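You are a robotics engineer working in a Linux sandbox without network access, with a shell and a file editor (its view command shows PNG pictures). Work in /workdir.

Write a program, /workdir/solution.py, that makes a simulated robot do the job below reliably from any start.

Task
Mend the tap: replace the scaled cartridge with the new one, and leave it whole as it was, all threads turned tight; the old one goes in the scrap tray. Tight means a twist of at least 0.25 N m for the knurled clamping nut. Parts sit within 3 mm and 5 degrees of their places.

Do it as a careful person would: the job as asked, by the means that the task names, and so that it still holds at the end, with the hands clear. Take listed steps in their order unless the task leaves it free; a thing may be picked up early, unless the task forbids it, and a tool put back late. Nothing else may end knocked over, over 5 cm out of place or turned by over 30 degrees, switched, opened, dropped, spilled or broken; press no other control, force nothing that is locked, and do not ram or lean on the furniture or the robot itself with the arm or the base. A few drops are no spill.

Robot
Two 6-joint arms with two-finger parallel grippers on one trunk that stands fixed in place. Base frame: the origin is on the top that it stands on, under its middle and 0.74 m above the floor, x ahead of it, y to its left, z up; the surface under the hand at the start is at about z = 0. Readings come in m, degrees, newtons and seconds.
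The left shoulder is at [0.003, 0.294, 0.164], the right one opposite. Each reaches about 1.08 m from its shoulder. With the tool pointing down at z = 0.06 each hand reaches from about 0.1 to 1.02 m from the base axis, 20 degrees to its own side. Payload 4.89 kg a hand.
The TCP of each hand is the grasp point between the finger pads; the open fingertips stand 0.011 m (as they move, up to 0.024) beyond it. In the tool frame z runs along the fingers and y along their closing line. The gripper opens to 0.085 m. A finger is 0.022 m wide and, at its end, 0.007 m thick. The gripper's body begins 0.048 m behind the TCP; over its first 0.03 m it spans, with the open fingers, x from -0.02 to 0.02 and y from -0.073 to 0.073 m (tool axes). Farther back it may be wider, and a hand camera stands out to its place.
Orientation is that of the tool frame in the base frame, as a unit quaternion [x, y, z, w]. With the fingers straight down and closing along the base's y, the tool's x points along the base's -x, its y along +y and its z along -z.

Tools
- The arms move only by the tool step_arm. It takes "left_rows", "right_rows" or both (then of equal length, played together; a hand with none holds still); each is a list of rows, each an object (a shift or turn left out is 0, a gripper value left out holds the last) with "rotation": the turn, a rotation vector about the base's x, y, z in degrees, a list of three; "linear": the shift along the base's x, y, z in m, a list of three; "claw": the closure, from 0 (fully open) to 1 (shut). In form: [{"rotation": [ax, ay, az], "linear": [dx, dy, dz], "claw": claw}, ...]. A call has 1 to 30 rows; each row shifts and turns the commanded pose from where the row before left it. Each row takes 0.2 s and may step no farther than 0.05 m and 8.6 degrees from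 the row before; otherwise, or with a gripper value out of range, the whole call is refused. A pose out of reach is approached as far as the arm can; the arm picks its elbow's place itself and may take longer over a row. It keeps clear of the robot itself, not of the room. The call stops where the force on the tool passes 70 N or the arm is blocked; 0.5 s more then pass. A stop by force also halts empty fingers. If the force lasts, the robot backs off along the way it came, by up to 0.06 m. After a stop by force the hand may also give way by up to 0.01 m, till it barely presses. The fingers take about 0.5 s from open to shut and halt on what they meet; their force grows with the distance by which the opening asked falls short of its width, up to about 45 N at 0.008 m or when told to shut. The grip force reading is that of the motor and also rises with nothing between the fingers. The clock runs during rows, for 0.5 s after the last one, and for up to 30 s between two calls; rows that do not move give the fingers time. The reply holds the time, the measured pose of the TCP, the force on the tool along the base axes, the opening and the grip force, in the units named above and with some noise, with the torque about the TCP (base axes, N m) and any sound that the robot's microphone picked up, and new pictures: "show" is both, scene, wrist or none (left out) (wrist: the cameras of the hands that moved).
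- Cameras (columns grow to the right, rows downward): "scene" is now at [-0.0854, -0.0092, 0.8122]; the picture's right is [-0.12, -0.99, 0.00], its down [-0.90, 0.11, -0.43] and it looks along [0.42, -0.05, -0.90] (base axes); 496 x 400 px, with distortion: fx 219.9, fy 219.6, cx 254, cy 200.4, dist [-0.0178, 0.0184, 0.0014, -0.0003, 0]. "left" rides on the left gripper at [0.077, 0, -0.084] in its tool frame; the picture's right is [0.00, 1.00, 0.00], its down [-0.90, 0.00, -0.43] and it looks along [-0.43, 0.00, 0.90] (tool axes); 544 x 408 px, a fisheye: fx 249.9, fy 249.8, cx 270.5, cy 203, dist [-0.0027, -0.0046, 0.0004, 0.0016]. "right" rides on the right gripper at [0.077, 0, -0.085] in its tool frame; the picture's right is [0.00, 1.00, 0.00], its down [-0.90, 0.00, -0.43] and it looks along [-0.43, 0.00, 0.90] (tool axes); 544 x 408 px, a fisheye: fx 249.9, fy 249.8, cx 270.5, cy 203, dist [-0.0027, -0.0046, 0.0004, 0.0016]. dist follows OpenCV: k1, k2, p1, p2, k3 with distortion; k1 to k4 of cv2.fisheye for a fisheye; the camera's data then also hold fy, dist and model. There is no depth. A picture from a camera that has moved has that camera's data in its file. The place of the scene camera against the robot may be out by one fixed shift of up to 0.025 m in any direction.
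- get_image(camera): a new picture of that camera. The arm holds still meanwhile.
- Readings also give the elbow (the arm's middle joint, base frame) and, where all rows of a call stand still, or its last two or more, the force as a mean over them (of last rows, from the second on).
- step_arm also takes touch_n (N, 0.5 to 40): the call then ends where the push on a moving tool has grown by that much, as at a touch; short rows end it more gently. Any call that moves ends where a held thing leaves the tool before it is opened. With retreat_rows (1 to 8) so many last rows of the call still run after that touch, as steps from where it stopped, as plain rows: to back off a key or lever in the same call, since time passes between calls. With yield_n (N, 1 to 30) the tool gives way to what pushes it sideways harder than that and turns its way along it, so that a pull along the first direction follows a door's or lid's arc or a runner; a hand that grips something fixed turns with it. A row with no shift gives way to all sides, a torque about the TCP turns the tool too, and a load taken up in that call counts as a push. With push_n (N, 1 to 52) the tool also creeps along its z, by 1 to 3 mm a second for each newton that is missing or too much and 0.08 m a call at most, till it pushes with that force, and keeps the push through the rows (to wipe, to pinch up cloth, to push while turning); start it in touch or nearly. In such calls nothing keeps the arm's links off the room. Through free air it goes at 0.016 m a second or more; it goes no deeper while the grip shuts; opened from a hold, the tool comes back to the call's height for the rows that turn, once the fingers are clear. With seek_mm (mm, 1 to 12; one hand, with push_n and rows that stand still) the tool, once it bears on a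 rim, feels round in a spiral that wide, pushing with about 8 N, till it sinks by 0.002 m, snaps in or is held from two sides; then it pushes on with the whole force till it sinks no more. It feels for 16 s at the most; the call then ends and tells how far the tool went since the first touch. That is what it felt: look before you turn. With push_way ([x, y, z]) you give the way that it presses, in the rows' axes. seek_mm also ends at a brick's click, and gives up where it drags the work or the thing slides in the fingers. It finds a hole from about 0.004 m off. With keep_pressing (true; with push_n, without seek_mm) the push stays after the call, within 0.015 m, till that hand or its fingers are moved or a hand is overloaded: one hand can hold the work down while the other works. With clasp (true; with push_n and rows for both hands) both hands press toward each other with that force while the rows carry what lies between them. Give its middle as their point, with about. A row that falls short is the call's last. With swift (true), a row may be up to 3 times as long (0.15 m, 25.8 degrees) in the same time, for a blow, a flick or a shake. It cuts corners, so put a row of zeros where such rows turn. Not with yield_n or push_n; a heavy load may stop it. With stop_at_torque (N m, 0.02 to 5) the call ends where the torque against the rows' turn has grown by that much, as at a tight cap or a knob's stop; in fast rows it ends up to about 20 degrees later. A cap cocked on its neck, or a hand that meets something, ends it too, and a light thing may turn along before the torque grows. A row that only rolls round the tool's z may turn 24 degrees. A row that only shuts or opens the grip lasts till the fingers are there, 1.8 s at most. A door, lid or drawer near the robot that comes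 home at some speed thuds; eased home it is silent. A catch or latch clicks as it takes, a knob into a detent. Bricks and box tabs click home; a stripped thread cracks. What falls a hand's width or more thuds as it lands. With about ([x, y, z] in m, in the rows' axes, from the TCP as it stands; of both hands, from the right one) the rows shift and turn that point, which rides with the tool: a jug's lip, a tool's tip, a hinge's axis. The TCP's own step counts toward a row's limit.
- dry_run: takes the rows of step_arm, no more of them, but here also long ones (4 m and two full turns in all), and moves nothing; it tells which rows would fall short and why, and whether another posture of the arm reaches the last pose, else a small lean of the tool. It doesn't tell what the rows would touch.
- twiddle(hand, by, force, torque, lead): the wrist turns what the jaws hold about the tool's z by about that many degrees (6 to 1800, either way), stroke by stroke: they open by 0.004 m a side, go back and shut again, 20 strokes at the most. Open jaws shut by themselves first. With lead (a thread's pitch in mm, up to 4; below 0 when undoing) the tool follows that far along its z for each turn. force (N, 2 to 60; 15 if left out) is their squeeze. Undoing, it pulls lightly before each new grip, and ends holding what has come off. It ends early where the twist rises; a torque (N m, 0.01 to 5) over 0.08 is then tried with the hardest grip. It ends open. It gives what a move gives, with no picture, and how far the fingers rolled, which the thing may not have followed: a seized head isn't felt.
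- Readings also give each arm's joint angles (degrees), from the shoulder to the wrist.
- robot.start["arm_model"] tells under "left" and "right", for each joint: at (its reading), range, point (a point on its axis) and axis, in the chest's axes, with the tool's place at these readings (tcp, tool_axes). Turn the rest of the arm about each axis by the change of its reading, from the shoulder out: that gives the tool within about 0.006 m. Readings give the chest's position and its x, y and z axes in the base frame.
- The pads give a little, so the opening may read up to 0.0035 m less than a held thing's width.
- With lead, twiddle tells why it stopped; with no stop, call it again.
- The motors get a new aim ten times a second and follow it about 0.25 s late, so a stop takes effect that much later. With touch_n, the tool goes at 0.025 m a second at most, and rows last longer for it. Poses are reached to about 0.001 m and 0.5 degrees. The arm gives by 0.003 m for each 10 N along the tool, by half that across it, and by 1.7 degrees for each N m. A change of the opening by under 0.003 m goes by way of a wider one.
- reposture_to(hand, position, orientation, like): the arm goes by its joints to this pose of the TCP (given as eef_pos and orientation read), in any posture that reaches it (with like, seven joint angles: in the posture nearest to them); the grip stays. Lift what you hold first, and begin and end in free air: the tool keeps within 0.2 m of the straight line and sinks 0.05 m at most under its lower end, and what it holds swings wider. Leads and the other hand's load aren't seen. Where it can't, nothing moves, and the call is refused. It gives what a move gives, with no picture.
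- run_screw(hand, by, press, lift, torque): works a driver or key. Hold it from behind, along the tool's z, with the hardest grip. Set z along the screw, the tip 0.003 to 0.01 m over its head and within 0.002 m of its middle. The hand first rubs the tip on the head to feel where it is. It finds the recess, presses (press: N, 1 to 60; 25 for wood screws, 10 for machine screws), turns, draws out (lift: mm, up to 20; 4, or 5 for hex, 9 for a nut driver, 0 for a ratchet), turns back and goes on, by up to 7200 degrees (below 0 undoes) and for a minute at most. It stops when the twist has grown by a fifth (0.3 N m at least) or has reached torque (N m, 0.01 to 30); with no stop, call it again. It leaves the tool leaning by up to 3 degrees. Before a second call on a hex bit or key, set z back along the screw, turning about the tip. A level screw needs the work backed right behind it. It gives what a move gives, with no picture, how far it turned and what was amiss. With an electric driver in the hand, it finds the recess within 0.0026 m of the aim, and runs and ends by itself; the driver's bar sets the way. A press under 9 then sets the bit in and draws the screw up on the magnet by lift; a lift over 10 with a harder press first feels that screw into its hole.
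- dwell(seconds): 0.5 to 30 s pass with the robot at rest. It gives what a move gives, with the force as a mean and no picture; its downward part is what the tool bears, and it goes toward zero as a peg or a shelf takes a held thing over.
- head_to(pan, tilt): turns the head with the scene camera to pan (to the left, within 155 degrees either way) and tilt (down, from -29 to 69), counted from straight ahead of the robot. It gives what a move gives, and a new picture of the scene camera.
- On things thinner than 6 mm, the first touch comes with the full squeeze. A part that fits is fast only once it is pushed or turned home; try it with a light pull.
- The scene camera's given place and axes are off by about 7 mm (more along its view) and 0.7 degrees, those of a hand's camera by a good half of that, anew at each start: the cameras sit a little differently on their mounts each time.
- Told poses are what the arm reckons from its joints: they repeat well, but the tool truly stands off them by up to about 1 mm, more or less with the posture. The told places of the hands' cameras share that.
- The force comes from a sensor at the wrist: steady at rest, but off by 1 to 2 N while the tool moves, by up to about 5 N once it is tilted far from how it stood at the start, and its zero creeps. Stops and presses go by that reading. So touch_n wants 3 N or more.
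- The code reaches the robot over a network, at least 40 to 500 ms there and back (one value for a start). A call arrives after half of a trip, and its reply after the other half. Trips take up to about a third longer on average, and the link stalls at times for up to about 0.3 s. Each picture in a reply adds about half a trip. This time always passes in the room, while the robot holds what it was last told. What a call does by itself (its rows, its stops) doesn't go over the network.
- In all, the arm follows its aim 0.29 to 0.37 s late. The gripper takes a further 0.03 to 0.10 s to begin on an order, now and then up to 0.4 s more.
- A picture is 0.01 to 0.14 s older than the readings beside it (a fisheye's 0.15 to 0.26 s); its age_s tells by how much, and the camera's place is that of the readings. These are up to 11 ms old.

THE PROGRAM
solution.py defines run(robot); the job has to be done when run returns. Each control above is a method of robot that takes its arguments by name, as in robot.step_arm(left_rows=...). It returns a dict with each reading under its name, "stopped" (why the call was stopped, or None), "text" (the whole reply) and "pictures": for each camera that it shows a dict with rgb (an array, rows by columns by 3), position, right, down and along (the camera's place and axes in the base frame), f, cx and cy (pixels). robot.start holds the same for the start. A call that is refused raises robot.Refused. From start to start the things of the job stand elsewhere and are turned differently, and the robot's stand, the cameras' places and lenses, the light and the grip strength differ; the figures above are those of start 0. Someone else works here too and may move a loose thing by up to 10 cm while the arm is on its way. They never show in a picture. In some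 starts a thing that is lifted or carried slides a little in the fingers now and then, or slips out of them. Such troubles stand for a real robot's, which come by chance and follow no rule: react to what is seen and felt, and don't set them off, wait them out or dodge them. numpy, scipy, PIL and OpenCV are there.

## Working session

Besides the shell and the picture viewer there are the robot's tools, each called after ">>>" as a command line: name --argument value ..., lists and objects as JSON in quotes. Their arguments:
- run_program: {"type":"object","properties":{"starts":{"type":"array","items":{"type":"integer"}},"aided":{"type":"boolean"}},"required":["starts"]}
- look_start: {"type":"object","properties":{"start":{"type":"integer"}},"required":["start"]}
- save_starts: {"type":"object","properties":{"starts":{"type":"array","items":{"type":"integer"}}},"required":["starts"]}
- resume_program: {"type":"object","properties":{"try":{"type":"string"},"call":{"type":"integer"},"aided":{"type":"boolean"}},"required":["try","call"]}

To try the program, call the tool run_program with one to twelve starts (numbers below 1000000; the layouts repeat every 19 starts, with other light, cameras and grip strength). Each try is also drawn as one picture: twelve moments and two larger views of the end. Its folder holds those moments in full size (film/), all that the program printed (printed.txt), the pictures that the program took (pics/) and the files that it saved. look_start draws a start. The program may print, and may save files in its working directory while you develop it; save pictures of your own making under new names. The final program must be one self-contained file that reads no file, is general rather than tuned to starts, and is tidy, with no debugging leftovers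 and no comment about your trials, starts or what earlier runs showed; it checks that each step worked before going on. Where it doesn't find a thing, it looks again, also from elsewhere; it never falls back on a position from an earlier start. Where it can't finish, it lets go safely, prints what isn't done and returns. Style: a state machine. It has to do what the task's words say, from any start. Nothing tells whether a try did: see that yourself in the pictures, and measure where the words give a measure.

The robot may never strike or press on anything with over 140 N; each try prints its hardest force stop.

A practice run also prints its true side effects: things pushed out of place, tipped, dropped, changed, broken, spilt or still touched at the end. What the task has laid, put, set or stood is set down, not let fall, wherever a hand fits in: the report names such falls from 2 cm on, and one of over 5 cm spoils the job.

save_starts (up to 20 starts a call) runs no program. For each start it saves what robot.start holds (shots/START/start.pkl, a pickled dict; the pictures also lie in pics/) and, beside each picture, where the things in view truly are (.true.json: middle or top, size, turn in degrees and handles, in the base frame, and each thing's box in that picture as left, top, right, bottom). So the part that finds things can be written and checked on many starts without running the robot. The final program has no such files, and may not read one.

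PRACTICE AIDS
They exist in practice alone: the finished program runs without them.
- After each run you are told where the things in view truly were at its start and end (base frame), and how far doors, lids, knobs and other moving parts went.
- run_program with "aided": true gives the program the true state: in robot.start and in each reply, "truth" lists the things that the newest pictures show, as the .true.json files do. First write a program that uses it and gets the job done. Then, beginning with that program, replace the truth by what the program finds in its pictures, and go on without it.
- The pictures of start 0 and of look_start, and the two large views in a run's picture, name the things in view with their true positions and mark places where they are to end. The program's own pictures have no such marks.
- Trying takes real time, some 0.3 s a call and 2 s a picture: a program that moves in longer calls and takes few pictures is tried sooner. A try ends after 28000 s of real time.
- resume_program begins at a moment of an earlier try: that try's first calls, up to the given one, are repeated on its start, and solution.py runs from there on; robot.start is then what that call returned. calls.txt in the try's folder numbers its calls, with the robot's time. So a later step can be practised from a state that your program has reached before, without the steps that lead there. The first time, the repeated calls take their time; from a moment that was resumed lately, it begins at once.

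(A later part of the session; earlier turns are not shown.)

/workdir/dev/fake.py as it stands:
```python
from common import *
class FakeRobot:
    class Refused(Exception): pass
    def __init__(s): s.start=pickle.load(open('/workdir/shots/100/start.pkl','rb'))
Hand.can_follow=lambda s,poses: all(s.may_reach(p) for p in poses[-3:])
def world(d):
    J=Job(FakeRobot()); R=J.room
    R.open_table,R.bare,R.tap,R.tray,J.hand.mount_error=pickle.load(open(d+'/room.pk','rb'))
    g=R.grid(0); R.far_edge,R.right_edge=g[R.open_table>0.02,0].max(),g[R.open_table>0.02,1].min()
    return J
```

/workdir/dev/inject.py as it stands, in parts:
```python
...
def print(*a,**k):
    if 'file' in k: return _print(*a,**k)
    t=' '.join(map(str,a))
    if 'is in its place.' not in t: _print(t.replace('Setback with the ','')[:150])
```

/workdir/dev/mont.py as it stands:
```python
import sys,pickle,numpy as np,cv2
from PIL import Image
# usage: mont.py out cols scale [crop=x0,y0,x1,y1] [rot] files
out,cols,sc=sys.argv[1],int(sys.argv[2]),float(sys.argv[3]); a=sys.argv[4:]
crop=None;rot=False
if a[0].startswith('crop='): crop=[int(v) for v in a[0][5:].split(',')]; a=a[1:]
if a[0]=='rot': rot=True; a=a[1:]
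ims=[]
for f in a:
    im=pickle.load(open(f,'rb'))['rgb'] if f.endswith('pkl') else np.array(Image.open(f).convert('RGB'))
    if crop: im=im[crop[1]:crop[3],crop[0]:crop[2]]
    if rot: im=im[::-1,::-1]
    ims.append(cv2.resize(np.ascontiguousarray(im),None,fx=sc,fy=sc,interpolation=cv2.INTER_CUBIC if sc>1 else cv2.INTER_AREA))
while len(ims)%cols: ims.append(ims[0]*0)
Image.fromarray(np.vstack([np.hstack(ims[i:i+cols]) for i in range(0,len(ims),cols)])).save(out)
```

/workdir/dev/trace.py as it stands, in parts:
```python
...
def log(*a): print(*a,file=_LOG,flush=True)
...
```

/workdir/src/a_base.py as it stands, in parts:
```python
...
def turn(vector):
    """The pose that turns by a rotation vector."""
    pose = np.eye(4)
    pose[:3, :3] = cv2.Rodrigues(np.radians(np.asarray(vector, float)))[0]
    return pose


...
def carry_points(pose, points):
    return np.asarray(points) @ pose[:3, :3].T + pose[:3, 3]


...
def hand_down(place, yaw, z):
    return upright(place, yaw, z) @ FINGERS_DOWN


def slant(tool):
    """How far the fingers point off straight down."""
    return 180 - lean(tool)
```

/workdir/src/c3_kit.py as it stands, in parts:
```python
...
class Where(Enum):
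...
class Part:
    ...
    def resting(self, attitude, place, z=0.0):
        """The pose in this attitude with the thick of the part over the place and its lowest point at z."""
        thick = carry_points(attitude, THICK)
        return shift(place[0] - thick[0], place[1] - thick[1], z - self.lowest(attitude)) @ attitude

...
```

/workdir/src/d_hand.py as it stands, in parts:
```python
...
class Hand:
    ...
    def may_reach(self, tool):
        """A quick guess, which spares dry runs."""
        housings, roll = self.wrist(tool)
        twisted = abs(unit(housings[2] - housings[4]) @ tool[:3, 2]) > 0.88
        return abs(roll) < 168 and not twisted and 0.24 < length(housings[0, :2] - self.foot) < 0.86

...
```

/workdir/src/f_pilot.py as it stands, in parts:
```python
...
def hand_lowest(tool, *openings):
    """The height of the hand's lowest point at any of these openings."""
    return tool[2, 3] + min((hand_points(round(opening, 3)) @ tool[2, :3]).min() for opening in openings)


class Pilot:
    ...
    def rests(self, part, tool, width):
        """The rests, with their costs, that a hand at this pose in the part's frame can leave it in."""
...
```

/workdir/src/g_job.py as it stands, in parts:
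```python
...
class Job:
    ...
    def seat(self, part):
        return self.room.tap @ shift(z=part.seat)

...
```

```bash
cd /workdir && cat > dev/brief.sh <<'E'
#!/bin/sh
# brief.sh rundir from-pattern [n]
awk "/$2/{f=1} f" /workdir/runs/$1/log.txt | grep -v "^RECOVER\|note_hold\|seen pic\|close_on True\|feel False\|let_go\|bear \|twist \|settle\|nut_is\|^LIFT\|find_tray" | sed -E "s/ f\[[^]]*\] mz[^ ]*//; s/ cpu[0-9]+//; s/\['[^']*', '([0-9.-]+)[^']*'\]/\1/; s/ +/ /g; s/\.[0-9]([] ])/\1/g; s/^(FIND|PICK|FIT|SET_ASIDE|SCRAP) ([a-z]+).*/\1 \2/" | cut -c1-170 | head -${3:-60}
E
chmod +x dev/brief.sh; dev/brief.sh 023_start108 '^SCRAP' 32; echo ......; dev/brief.sh 023_start108 '^INSPECT cover' 70
```

```text
SCRAP scaled
 INJECTED t365 p[184 84 190] r-91 s0 w16 heard: thud
 !! Dropped('injected') t365 p[184 84 190] r-91 s0 w16 heard: thud
FIND scaled
 blots []
 blots [(180, -219), (230, 5)]
 recognise pics[59, 60, 61] None 0.08 true ([0.227, 0.006, 0.035], -59.0, 0)
 recognise pics[62, 63, 64] None 0.08 true ([0.227, 0.006, 0.035], -59.0, 0)
 recognise pics[65, 66, 67] [227 5 0. ] y30 l0 0.43 true ([0.227, 0.006, 0.035], -59.0, 0)
PICK scaled
 take_up [-0 0. 75] pt[ 0. 0. 63.] w10+16 rel0
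SCRAP scaled
 carry [185. 85. 4.] y-105 l0 t447 p[184 85 120. ] r-76 s0 w10 
 check_hold True pic71 [-0 0. 75] 0.46 true [ 0 -0 41] tilt 0
 feel True t455 p[184 84 79] r-76 s0 w10 stopped in row 5 
FIND scaled
 blots [(55, -4), (90, 335), (30, -39), (20, -149), (110, -319)]
 recognise pics[72, 73, 74] [185. 85. 4.] y75 l0 0.48 true ([0.184, 0.085, 0.039], -15.0, 0)
FIND new
 blots [(385, 80), (555, 200), (415, 470), (80, -4), (155, 420)]
 recognise pics[75, 76, 77] [382 77 0. ] y51 l0 0.49 true ([0.381, 0.078, 0.035], 141.0, 0)
PICK new
 take_up [ 0 0. 75] pt[ 0. 0. 63.] w10+16 rel0
FIT new
 INJECTED t504 p[ 285 -100 180] r55 s0 w16 
 !! Dropped('injected') t504 p[ 285 -100 180] r55 s0 w16 
FIND new
 blots []
 blots [(180, -219), (215, 70)]
 recognise pics[85, 86, 87] [296 -90 96] y172 l66 0.43 true ([0.27, -0.109, 0.11], -74.0, 67)
PICK new
 take_up [-44 0. 63] pt[ 0. 0. 63.] w12+16 rel45
......
INSPECT cover t876 p[285 -99 150] r-5 s0 w72 
FIND lever
 blots [(150, -179), (55, -29), (45, 25), (-39, -179), (-39, -309)]
 recognise pics[130, 131, 132] [ 149 -176 28] y109 l173 0.42 true ([0.167, -0.21, 0.014], 28.0, 174)
PICK lever
 take_up [ 0 0. -1] pt[ 0. 0. 12.] w46+16 rel180
SET_ASIDE lever
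 !! Dropped('the part left the fingers') t930 p[ 336. -260 57] r-73 s2 w37 stopped in row 11
FIND lever
 blots []
 blots [(260, -219), (215, 70)]
 recognise pics[140, 141, 142] None 0.26 true ([0.269, -0.255, 0.014], 18.0, 174)
 recognise pics[143, 144, 145] [ 257 -218 29. ] y113 l173 0.45 true ([0.269, -0.255, 0.014], 18.0, 174)
PICK lever
 take_up [-39 0. -5] pt[39. 0. 24.] w20+16 rel180
SET_ASIDE lever
 carry [ 449 -296 48] y60 l174 t1030 p[ 429 -330 53] r71 s6 w20 
 check_hold True pic148 [-39 0. -5] 0.54 true [-3 0 14] tilt 173
 feel True t1035 p[ 429 -330 40] r71 s6 w20 stopped in row 5 
FIND lever
 blots [(450, -299), (585, -194), (300, -194), (770, -399), (265, -654)]
 recognise pics[149, 150, 151] [ 447 -297 29. ] y37 l173 0.45 true ([0.428, -0.33, 0.014], -30.0, 174)
PICK lever
 take_up [39 0. -4] pt[39. 0. 24.] w20+16 rel180
SET_ASIDE lever
 !! Dropped('the part left the fingers') t1083 p[434 -62 149] r-97 s4 w10 stopped in row 18
FIND lever
 blots [(505, -139), (545, -89)]
 blots [(505, -139), (545, -89), (215, 70)]
 recognise pics[159, 160, 161] [ 504 -141 0. ] y59 l0 0.48 true ([0.523, -0.109, 0.02], -30.0, 0)
PICK lever
 take_up [37 0. 29. ] pt[37. 0. 28.] w20+16 rel0
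FIT lever
 check_hold True pic164 [37 0. 29. ] 0.17 true [-52 0 46] tilt 140
 lower None proud -8 at [ 0 0 102] y-0 l0.2
PRESS_HOME lever t1150 p[322 -99 131] r-32 s1 w20 
 !! Setback('it does not snap on') t1156 p[322 -99 125] r-32 s0 w20 
SET_ASIDE lever
 carry [ 140. -100. 0.] y105 l0 t1164 p[130 -65 44] r48 s0 w20 
 check_hold True pic165 [37 0. 29. ] 0.10 true [-58 1. 14] tilt 174
 feel True t1169 p[131. -65. 27] r48 s1 w20 stopped in row 7 
FIND lever
 blots [(95, 35), (45, -29), (270, -189), (30, 40), (110, -354)]
 recognise pics[169, 170] None 0.24 true ([0.115, -0.009, 0.014], 15.0, 174)
 recognise pics[171, 172, 173] [106 28 29] y92 l172 0.40 true ([0.115, -0.009, 0.014], 15.0, 174)
PICK lever
 take_up [65. 0. 7] pt[60. 0. 27.] w20+16 rel165
SET_ASIDE lever
 carry [ 434 -306 48] y60 l174 t1259 p[ 402 -361 47] r-90 s21 w20 
 check_hold True pic176 [65. 0. 7] 0.43 true [24 -1 17] tilt 173
 feel True t1264 p[ 403 -362. 34] r-91 s21 w20 stopped in row 4 
FIND lever
 blots [(435, -309), (585, -194), (300, -189), (570, -64), (670, -199)]
 recognise pics[177, 178, 179] [ 434 -307 29] y122 l172 0.45 true ([0.415, -0.341, 0.014], -30.0, 174)
PICK lever
 take_up [-59 0. -8] pt[60. 0. 27.] w20+16 rel180
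SET_ASIDE lever
 carry [390. 228 48] y90 l174 t1317 p[390 168 48. ] r42 s6 w20 
 check_hold True pic182 [-59 0. -8] 0.36 true [-23 0 11] tilt 172
 feel True t1322 p[390 168 35] r42 s6 w20 stopped in row 5 
FIND lever
 blots [(395, 220), (260, 500), (555, 210), (470, 505), (515, 505)]
 recognise pics[183, 184, 185] [392 226 29] y74 l173 0.44 true ([0.39, 0.188, 0.014], -2.0, 174)
PICK lever
 take_up [60 0. -8] pt[60. 0. 27.] w20+16 rel180
SET_ASIDE lever
 carry [ 599 -361 48] y60 l174 t1376 p[ 570. -411 49. ] r-103 s6 w20 
 check_hold True pic188 [60 -0. -3] 0.39 true [24 -1. 12] tilt 175
 feel True t1381 p[ 570 -412. 34] r-103 s6 w20 stopped in row 8 
FIND lever
```

```bash
cd /workdir && python3 dev/mont.py v1.png 3 0.9 runs/023_start108/16[345]_*.pkl runs/023_start109/07[456]_*.pkl; grep -A12 "pics\[159" runs/023_start108/log.txt | cut -c1-170; cd dev; cat > t24.py <<'E'
from fake import *
J=world('/workdir/runs/023_start108'); P=J.pilot; L=J.lever; R=J.room
for q in (J.cover,J.nut,J.new): q.pose=J.seat(q)
L.pose=L.resting(turn(Z*-120)@turn(Y*6)@turn(X*180),(.447,-.297)); L.where=Where.LOOSE
print(L.pose, carry_points(L.pose,L.handle))
J.hand.aim=hand_down((.3,-.1),0,.25)
for g in L.grips:
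    tool=L.pose@g.tool; r=P.rests(L,g.tool,g.width)
    if r and r[0][0]<14 and slant(tool)<80: print(g.point*1000,g.width,round(g.cost,2),round(slant(g.tool)),round(slant(tool)),round(hand_lowest(tool,g.width,g.opening)*1000,1),round(r[0][0],1),J.hand.may_reach(tool))
E
python3 t24.py | head -40
```

```text
    recognise pics[159, 160, 161] [ 504.9 -141.8    0. ] y59.0 l0.0 ['0.51 [ 447.9 -297.7   29. ] y37.9 l173.7', '0.48 [ 504.9 -141.8    0. ] y59.0 l0.0'] true ([0.523, -
PICK lever t1120.1 p[515.5 -91.3 114.6] r-125 s0 f[-0.7 -0.8  0.2] mz-0.01 w85.2  cpu141
    feel False t1131.7 p[ 524.3 -110.1   29.3] r40 s0 f[-0.3 -2.   0.2] mz0.0 w35.2 
    close_on True t1134.1 p[ 524.2 -110.    29.3] r40 s0 f[-0.4 -1.9  0.9] mz0.0 w19.6 
    take_up [37.3  0.  29. ] pt[37.  0. 28.] w20+16 rel0
    note_hold pic163 0.46 [-0.4  0.4  0.6] true [0.7 1.  9.3] tilt 0
    seen pic163 ['0.52 [ 505.  -141.7    0. ] y59.1 l0.0']
LIFT lever t1135.1 p[ 524.2 -110.    29.3] r40 s0 f[-0.5 -1.6  0.7] mz-0.01 w19.6  cpu142
    feel False t1136.7 p[ 524.2 -110.2   39.7] r40 s0 f[-0.7 -1.4 -1.5] mz0.0 w19.6 
FIT lever t1138.0 p[ 524.3 -110.1   54.8] r40 s1 f[-1.3 -1.3 -1. ] mz0.01 w19.6  cpu142
    settle None t1145.9 p[322.4 -99.8 169.2] r-32 s0 f[-1.  -1.4 -0.7] mz-0.03 w20.0 
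    check_hold True pic164 [37.3  0.  29. ] ['0.09 [284.6 -99.6 123.2] y-0.0 l0.8', '0.17 [ 290.5 -100.   114.1] y-0.0 l27.4'] true [-52.5   0.6  46.3] tilt 140
    feel False t1150.3 p[322.5 -99.9 131.6] r-32 s1 f[ 1.4 -0.2  1.5] mz0.01 w20.0 
[[-0.497 -0.866  0.052  0.446]
 [-0.861  0.5    0.091 -0.298]
 [-0.105  0.    -0.995  0.048]
 [ 0.     0.     0.     1.   ]] [[ 0.428 -0.33   0.016]
 [ 0.418 -0.347  0.011]
 [ 0.406 -0.368  0.006]]
[39.  0. 28.] 0.0195 0.6 120 66 3.6 7.4 True
[39.  0. 28.] 0.0195 0.6 120 66 -38.4 6.2 True
[39.  0. 28.] 0.0195 0.6 135 51 -2.2 8.6 True
[39.  0. 28.] 0.0195 0.27 120 66 -40.8 6.2 True
[39.  0. 28.] 0.0195 0.27 135 51 -6.0 8.6 True
[60.  0. 31.] 0.0195 0.6 120 66 -1.5 7.4 True
[60.  0. 31.] 0.0195 0.6 120 66 -43.6 6.2 True
[60.  0. 31.] 0.0195 0.6 135 51 -7.4 8.6 True
[60.  0. 31.] 0.0195 0.27 120 66 -4.0 7.4 True
[60.  0. 31.] 0.0195 0.27 120 66 -46.0 6.2 True
[60.  0. 31.] 0.0195 0.27 135 51 -11.2 8.6 True
[84.  0. 34.] 0.0195 0.6 135 51 -6.0 8.6 True
[84.  0. 34.] 0.0195 0.6 120 66 -7.0 6.2 True
[84.  0. 34.] 0.0195 0.6 120 66 -49.1 6.2 True
[84.  0. 34.] 0.0195 0.6 135 51 -12.9 8.6 True
[84.  0. 34.] 0.0195 0.27 135 51 -9.7 8.6 True
[84.  0. 34.] 0.0195 0.27 120 66 -9.5 6.2 True
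[84.  0. 34.] 0.0195 0.27 120 66 -51.5 6.2 True
[84.  0. 34.] 0.0195 0.27 135 51 -16.7 8.6 True
[39.  0. 24.] 0.0195 0.6 120 66 -34.4 6.2 True
[39.  0. 24.] 0.0195 0.6 135 51 1.8 8.6 True
[39.  0. 24.] 0.0195 0.27 120 66 -36.9 6.2 True
[39.  0. 24.] 0.0195 0.27 135 51 -2.0 8.6 True
[60.  0. 27.] 0.0195 0.6 120 66 2.4 7.4 True
[60.  0. 27.] 0.0195 0.6 120 66 -39.6 6.2 True
[60.  0. 27.] 0.0195 0.6 135 51 -3.4 8.6 True
[60.  0. 27.] 0.0195 0.27 120 66 -0.0 7.4 True
[60.  0. 27.] 0.0195 0.27 120 66 -42.0 6.2 True
[60.  0. 27.] 0.0195 0.27 135 51 -7.2 8.6 True
[ 0.  0. 12.] 0.046 4.6 120 66 -19.4 7.4 False
[ 0.  0. 12.] 0.046 4.27 120 66 -21.9 7.4 False
```

View /workdir/v1.png

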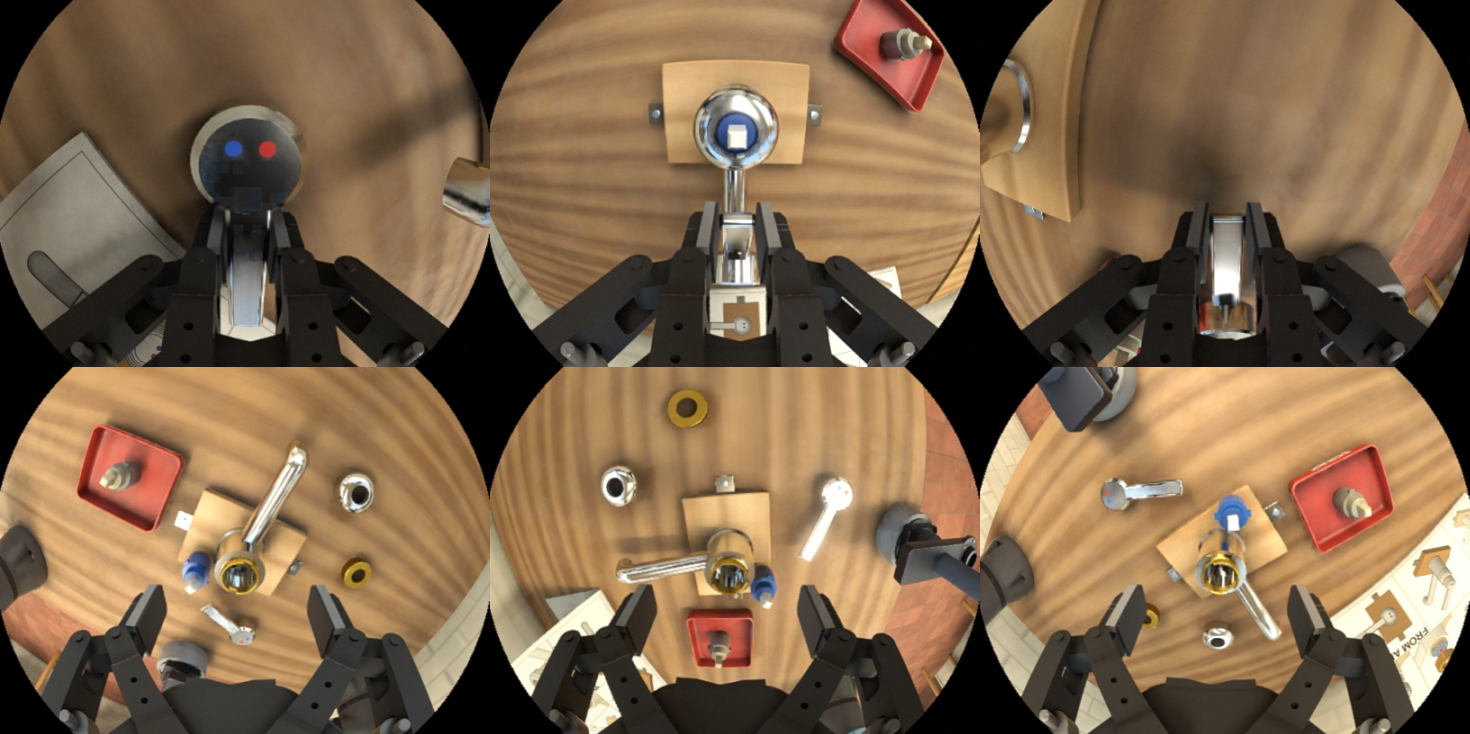

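```bash
cd /workdir && wc -l src/*.py dev/trace.py dev/inject.py
```

```text
  106 src/a_base.py
  155 src/b_view.py
  110 src/c0_parts.py
  121 src/c1_fit.py
   64 src/c2_find.py
  113 src/c3_kit.py
  194 src/d_hand.py
  162 src/e_room.py
  208 src/f_pilot.py
  453 src/g_job.py
   63 dev/trace.py
   26 dev/inject.py
 1775 total
```

```bash
cd /workdir && cat src/a_base.py src/b_view.py src/c0_parts.py
```

```text
"""Mend a mixer tap: swap its scaled cartridge for the new one and close it up again.

Lengths are in metres and angles in degrees. A pose is a 4 x 4 matrix in the base frame.
A part's own frame has its origin in the middle of its foot and z up along its axis.
"""
import re
from collections import namedtuple
from enum import Enum
from functools import cached_property, lru_cache
from itertools import islice, product

import cv2
import numpy as np
from scipy import ndimage
from scipy.optimize import least_squares
from scipy.spatial.transform import Rotation


class Setback(Exception):
    """A step did not work; the state machine takes stock and tries again."""


class Dropped(Setback):
    """What the hand carried has left the fingers."""


# ---------------------------------------------------------------- poses

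X, Y, Z = np.eye(3)


def shift(x=0.0, y=0.0, z=0.0):
    pose = np.eye(4)
    pose[:3, 3] = x, y, z
    return pose


def turn(vector):
    """The pose that turns by a rotation vector."""
    pose = np.eye(4)
    pose[:3, :3] = cv2.Rodrigues(np.radians(np.asarray(vector, float)))[0]
    return pose


def shift_and_turn(change):
    return shift(*change[:3]) @ turn(change[3:])


def turn_between(first, second):
    return Rotation.from_matrix(second[:3, :3] @ first[:3, :3].T).as_rotvec(degrees=True)


def inverse(pose):
    return np.linalg.inv(pose)


def carry_points(pose, points):
    return np.asarray(points) @ pose[:3, :3].T + pose[:3, 3]


def at_height(pose, z):
    return shift(z=z - pose[2, 3]) @ pose


def length(vector):
    return np.linalg.norm(vector, axis=-1)


def unit(vector):
    return vector / np.maximum(length(vector), 1e-12)[..., None]


def wrap(angle, period=360.0):
    return (angle + period / 2) % period - period / 2


def bearing(vector):
    return np.degrees(np.arctan2(vector[1], vector[0]))


def lean(pose):
    """How far the pose's z stands off the vertical."""
    return np.degrees(np.arccos(np.clip(pose[2, 2], -1, 1)))


def split_turn(pose):
    """The pose's turn as a yaw about the vertical, followed by a swing about a level axis."""
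    axis = np.cross(Z, pose[:3, 2])
    swing = (unit(axis) if length(axis) > 1e-9 else X) * lean(pose)
    return bearing((turn(-swing) @ pose)[:3, 0]), swing


def upright(place, yaw=0.0, z=0.0):
    return shift(place[0], place[1], z) @ turn(Z * yaw)


FINGERS_DOWN = turn(Y * 180)


def hand_down(place, yaw, z):
    return upright(place, yaw, z) @ FINGERS_DOWN


def slant(tool):
    """How far the fingers point off straight down."""
    return 180 - lean(tool)


# ---------------------------------------------------------------- pictures

CAMERA_PLACE = (0.077, 0.0, -0.085)


class View:
    """A picture of the hand's fisheye camera, with the geometry that goes with it."""

    def __init__(self, picture, mount_error, tool, opening):
        self.told = shift(*carry_points(tool, CAMERA_PLACE))
        self.told[:3, :3] = np.column_stack([picture[axis] for axis in ("right", "down", "along")])
        self.pose = self.told @ mount_error
        self.tool, self.hand = tool.copy(), hand_boxes(opening) + [[-0.002], [0.002]]
        self.focal = np.array([picture["f"], picture["fy"]])
        self.middle = np.array([picture["cx"], picture["cy"]])
        self.bend = np.append(np.asarray(picture["dist"])[::-1], 1.0)
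        self.rgb = np.asarray(picture["rgb"], np.float32)
        self.tones = np.log(blur(self.rgb, 0.7) + 12)
        self.screens = []
        self.earlier = None

    @cached_property
    def edges(self):
        """Each pixel's edge as a vector at twice its normal's angle; a clear edge has length 1."""
        down, right = np.gradient(self.tones, axis=(0, 1))
        twice = np.dstack([(right ** 2 - down ** 2).sum(axis=2), 2 * (right * down).sum(axis=2)])
        power = (right ** 2 + down ** 2).sum(axis=2)
        return twice / (0.5 * power + 0.5 * cv2.dilate(power, np.ones((3, 3))) + 0.07 ** 2)[..., None]

    @cached_property
    def colours(self):
        """Red over green, green over blue, and brightness, as logarithms."""
        red, green, blue = cv2.split(blur(self.tones, 1.0))
        return np.dstack([red - green, green - blue, (red + green + blue) / 3])

    @cached_property
    def foreign(self):
        """From 0 where a pixel has the table's colour to 1 where it clearly has not."""
        table = level_grid((0.1, -0.45), (0.45, 0.35), 0.005, 0.0).reshape(-1, 3)
        wood = sample(self.colours, self.project(table[self.sees(table)]))
        apart = np.abs(wood - np.median(wood, axis=0))
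        wood = wood[np.all(apart < 4 * np.median(apart, axis=0), axis=1)]
        spread = np.cov(wood.T) + np.diag([0.015, 0.02, 0.1]) ** 2
        off = self.colours - wood.mean(axis=0)
        return ramp(np.sqrt((off @ np.linalg.inv(spread) * off).sum(axis=2)), 3.5, 6.5)

    @cached_property
    def news(self):
        """Like foreign, but without what an earlier view from the same place showed as well."""
        if self.earlier is None:
            return self.foreign
        before, play = self.earlier.tones, np.ones((5, 5))
        now = self.tones - np.median(self.tones - before, axis=(0, 1))
        change = np.maximum(now - cv2.dilate(before, play), cv2.erode(before, play) - now).max(axis=2)
        return self.foreign * cv2.dilate(ramp(change, 0.06, 0.16), play)

    @cached_property
    def table(self):
        """1 where a pixel shows the table, else 0."""
        return np.float32(largest_patch(ndimage.binary_opening(self.foreign < 0.6, iterations=3)))

    @cached_property
    def tints(self):
        """How much each pixel looks blue, red, brass or grey, from 0 to 1."""
        reddish, yellowish, _ = cv2.split(self.colours)
        blue, brass = ramp(-yellowish, 0.12, 0.27), ramp(yellowish - reddish, 0.25, 0.45)
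        red = ramp(reddish - np.maximum(yellowish, 0), 0.13, 0.25)
        return {"blue": blue, "red": red, "brass": brass, "grey": self.foreign * (1 - blue) * (1 - red) * (1 - brass)}

    def seeming(self, mount_error):
        """How things would seem to be moved in this view if the camera's mount had that error."""
        return self.pose @ inverse(self.told @ mount_error)

    def project(self, points):
        local = (np.asarray(points) - self.pose[:3, 3]) @ self.pose[:3, :3]
        aside = np.hypot(local[..., 0], local[..., 1]) + 1e-12
        angle = np.arctan2(aside, local[..., 2])
        spread = angle * np.polyval(self.bend, np.minimum(angle, 1.4) ** 2) / aside
        return self.middle + self.focal * local[..., :2] * spread[..., None]

    def frames(self, pixels):
        size = np.array(self.rgb.shape[1::-1])
        return (np.all((pixels > 3) & (pixels < size - 4), axis=-1)
                & (length(pixels - self.middle) < 0.49 * size[0]))

    def sees(self, points):
        """Which points are in the picture, and neither behind the hand nor behind a screen."""
        seen = self.frames(self.project(points))
        for pose, boxes in [(self.tool, self.hand)] + self.screens:
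            back = inverse(pose)
            seen &= ~hidden(carry_points(back, self.pose[:3, 3]), carry_points(back, points), boxes)
        return seen


def blur(image, width):
    return cv2.GaussianBlur(image, (0, 0), width)


def ramp(values, low, high):
    return np.clip((values - low) / (high - low), 0, 1).astype(np.float32)


def largest_patch(mask):
    labels = ndimage.label(mask)[0]
    return labels == 1 + np.argmax(np.bincount(labels.ravel(), minlength=2)[1:])


def sample(image, pixels):
    grid = np.ascontiguousarray(pixels, np.float32)
    grid = grid.reshape(-1, pixels.shape[-2], 2)
    values = cv2.remap(image, grid, None, cv2.INTER_LINEAR, borderMode=cv2.BORDER_REPLICATE)
    return values.reshape(pixels.shape[:-1] + image.shape[2:])


def level_grid(low, high, cell, z):
    xs, ys = (np.arange(a, b + cell / 2, cell) for a, b in zip(low, high))
    return np.stack(np.meshgrid(xs, ys, [z], indexing="ij"), axis=-1)[:, :, 0]


def from_above(views, images, grid):
    """What each view's image holds at the grid's points; masked where the view doesn't show them."""
    return np.ma.array([sample(image, view.project(grid)) for view, image in zip(views, images)],
                       mask=[~view.sees(grid) for view in views])


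def hidden(eye, points, boxes):
    """Which points lie behind one of the boxes, each given by its low and its high corner."""
    enters, leaves = np.float32(0), np.float32(1)
    for axis in range(3):
        ray = np.float32(points[..., axis, None] - eye[axis] + 1e-9)
        near, far = (np.float32(boxes[:, side, axis] - eye[axis]) / ray for side in (0, 1))
        enters, leaves = np.maximum(enters, np.minimum(near, far)), np.minimum(leaves, np.maximum(near, far))
    return (enters < leaves).any(axis=-1)


def fingertip(opening):
    """How far the fingertips stand beyond the TCP: they swing on links as they shut."""
    link = 0.05715
    return 0.024 - link + np.sqrt(link ** 2 - (opening / 2 - 0.0056) ** 2)


def hand_boxes(opening):
    """The gripper as boxes in the tool frame: its body, and each finger's pad and links."""
    tip, gap = fingertip(opening), opening / 2
    finger = [((-0.011, gap, tip - 0.0375), (0.011, gap + 0.0075, tip)),
              ((-0.008, gap + 0.006, tip - 0.045), (0.008, gap + 0.014, tip - 0.004)),
              ((-0.0175, gap + 0.002, tip - 0.060), (0.0175, gap + 0.034, tip - 0.038)),
              ((-0.0195, gap / 2 + 0.002, -0.06), (0.0195, gap / 2 + 0.052, tip - 0.055))]
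    boxes = [((-0.02, -0.07, -0.078), (0.02, 0.07, -0.052)), ((-0.038, -0.04, -0.2), (0.038, 0.04, -0.09)),
             ((-0.058, -0.02, -0.13), (-0.035, 0.02, -0.08))]
    for low, high in finger:
        boxes += [(low, high), ((low[0], -high[1], low[2]), (high[0], -low[1], high[2]))]
    return np.array(boxes)


# ---------------------------------------------------------------- the parts' shapes (in mm)

def lathe(*profile, foot=(0, 0, 0)):
    """A round solid from its (radius, height) outline, which runs up on the outside.

    Gives its edges (point, direction, the two faces' normals, sharpness) and a test for inside.
    """
    profile = np.array(profile) / 1000
    sides = np.roll(profile, -1, axis=0) - profile
    normals = unit(sides[:, ::-1] * (1, -1))

    def spun(pair, angle):
        return np.array([pair[0] * np.cos(angle), pair[0] * np.sin(angle), pair[1]])

    edges = []
    for index, (corner, side) in enumerate(zip(profile, sides)):
        before, after = normals[index - 1], normals[index]
        for a in np.linspace(0, 2 * np.pi, int(2 * np.pi * corner[0] / EDGE_STEP), endpoint=False):
            edges.append((spun(corner, a), spun((1, 0), a + np.pi / 2), spun(before, a), spun(after, a),
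                          before @ after < 0.9))
        count = round(length(side) / EDGE_STEP) if abs(side[1]) > 1e-6 else 0
        for a in np.radians(np.arange(0, 360, 10)):
            edges += [(spun(corner + side * (k + 0.5) / count, a), spun(unit(side), a),
                       spun(after, a - np.radians(5)), spun(after, a + np.radians(5)), False) for k in range(count)]

    def inside(points):
        radius, height = length(points[..., :2] - foot[:2]), points[..., 2] - foot[2]
        crossings = [((height > z) != (height > z + up)) & (radius < r + out * (height - z) / up)
                     for (r, z), (out, up) in zip(profile, sides) if abs(up) > 1e-6]
        return np.sum(crossings, axis=0) % 2 == 1

    return [(point + foot, *rest) for point, *rest in edges], inside


def block(middle, size, pitch=0.0):
    """A box, as edges and a test for inside."""
    pose, half = shift(*np.array(middle) / 1000) @ turn(Y * pitch), np.array(size) / 2000
    axes, edges = pose[:3, :3].T, []
    for a, b, c in ((0, 1, 2), (1, 2, 0), (2, 0, 1)):
        count = max(2, round(2 * half[a] / EDGE_STEP))
        for u, v in ((1, 1), (1, -1), (-1, 1), (-1, -1)):
            start = pose[:3, 3] + u * half[b] * axes[b] + v * half[c] * axes[c]
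            edges += [(start + axes[a] * half[a] * ((2 * k + 1) / count - 1), axes[a], u * axes[b], v * axes[c], True)
                      for k in range(count)]
    return edges, lambda points: np.all(np.abs(carry_points(inverse(pose), points)) < half, axis=-1)


EDGE_STEP = 0.0025


class Shape:
    """Solids joined into one thing, which can tell what edges an eye sees on it."""

    CELL = 0.0005

    def __init__(self, *solids):
        edges = [edge for own, _ in solids for edge in own]
        self.points, self.ways, self.faces_a, self.faces_b, self.sharp = map(np.array, zip(*edges))
        self.low, high = self.points.min(axis=0) - 0.002, self.points.max(axis=0) + 0.002
        self.middle = (self.low + high) / 2
        self.radius = length(self.points - self.middle).max()
        cells = np.moveaxis(np.indices(((high - self.low) / self.CELL).astype(int)), 0, -1)
        self.filled = np.any([inside(self.low + (cells + 0.5) * self.CELL) for _, inside in solids], axis=0)

    def holds(self, points):
        cells = np.clip(((points - self.low) / self.CELL).astype(int), 0, np.array(self.filled.shape) - 1)
        return self.filled[cells[..., 0], cells[..., 1], cells[..., 2]]

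    def edges_seen(self, eye):
        sight = unit(eye - self.points)
        front_a, front_b = ((sight * faces).sum(axis=1) > 0 for faces in (self.faces_a, self.faces_b))
        shown = np.flatnonzero((front_a != front_b) | (front_a & self.sharp))
        start = self.points[shown] + 0.0006 * unit(self.faces_a[shown] + self.faces_b[shown])
        steps = 0.1 * np.linspace(0, 1, 24) ** 2
        return shown[~self.holds(start[:, None] + sight[shown, None] * steps[:, None]).any(axis=1)]


DOTS = np.array([(-8, -6, 29.2), (-8, 6, 29.2)]) / 1000
LEVER_SHAPE = Shape(lathe((0, 0), (22.9, 0), (22.9, 24.6), (19, 29.1), (0, 29.1)),
                    block((56, 0, 30.3), (80, 17.5, 5.5), pitch=-8), block((0, 0, 1), (11.5, 11.5, 2)),
                    *(lathe((0, -2), (2.8, -2), (2.8, 0), (0, 0), foot=dot) for dot in DOTS))
COVER_SHAPE = Shape(lathe((26.5, 0), (28.3, 0), (28.3, 14), (27.6, 18.6), (25.7, 22.8), (22.7, 26.1), (18.8, 28.2),
                          (14.6, 28.9), (13.3, 28.9), (13.3, 22.1), (24, 22.1), (26.5, 16)))
NUT_SHAPE = Shape(lathe((21, 0), (24.6, 0), (23.6, 17.1), (12.9, 17.1), (12.9, 11.8), (21, 11.8)))
CARTRIDGE_SHAPE = Shape(lathe((0, 0), (16.3, 0), (17.5, 2.5), (17.5, 36.1), (12.5, 36.1), (12.5, 49.1), (0, 49.1)),
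                        block((0, 0, 58.7), (10.1, 10.1, 19.4)), block((0, 0, 31.5), (7, 41, 5.4)))
BOARD_SHAPE = Shape(block((0, 0, 8.4), (108.6, 148.7, 16.8)))

# The space that things take up, as boxes with rounded corners: x from, to; y from, to; z from, to; radius.
LEVER_BULK = np.array([(-23, 23, -23, 23, 0, 29, 23), (20, 97, -10, 10, 22, 40, 0)]) / 1000
COVER_BULK = np.array([(-28, 28, -28, 28, 0, 28, 28)]) / 1000
NUT_BULK = np.array([(-24, 24, -24, 24, 0, 17, 24)]) / 1000
CARTRIDGE_BULK = np.array([(-18, 18, -20, 20, 0, 38, 18), (-12, 12, -12, 12, 38, 50, 12), (-6, 6, -6, 6, 50, 70, 4)]) / 1000
TAP_BULK = np.array([(-55, 55, -75, 75, 0, 18, 0), (-11, 11, -97, 97, 0, 9, 0), (-28, 28, -28, 28, 18, 80, 28),
                     (-21, 21, -21, 21, 80, 93, 21), (20, 153, -11, 11, 44, 77, 10),
                     (131, 153, -11, 11, 34, 50, 10)]) / 1000
TRAY_BULK = np.array([(-70, 70, -55, 55, 0, 4, 0), (-71, -65, -55, 55, 0, 28, 0), (65, 71, -55, 55, 0, 28, 0),
                      (-70, 70, -56, -50, 0, 28, 0), (-70, 70, 50, 56, 0, 28, 0)]) / 1000
TRAY_FLOOR, TRAY_RIM = TRAY_BULK[:2, 5]


def distance_to(bulk, pose, points):
    """How far each point is from the thing; below 0 inside it."""
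    local = carry_points(inverse(pose), points)[..., None, :]
    beyond = np.maximum(bulk[:, 0:6:2] - local, local - bulk[:, 1:6:2])
    aside = beyond[..., :2] + bulk[:, 6:]
    level = length(np.maximum(aside, 0)) + np.minimum(aside.max(axis=-1), 0) - bulk[:, 6]
    return np.maximum(level, beyond[..., 2]).min(axis=-1)
```

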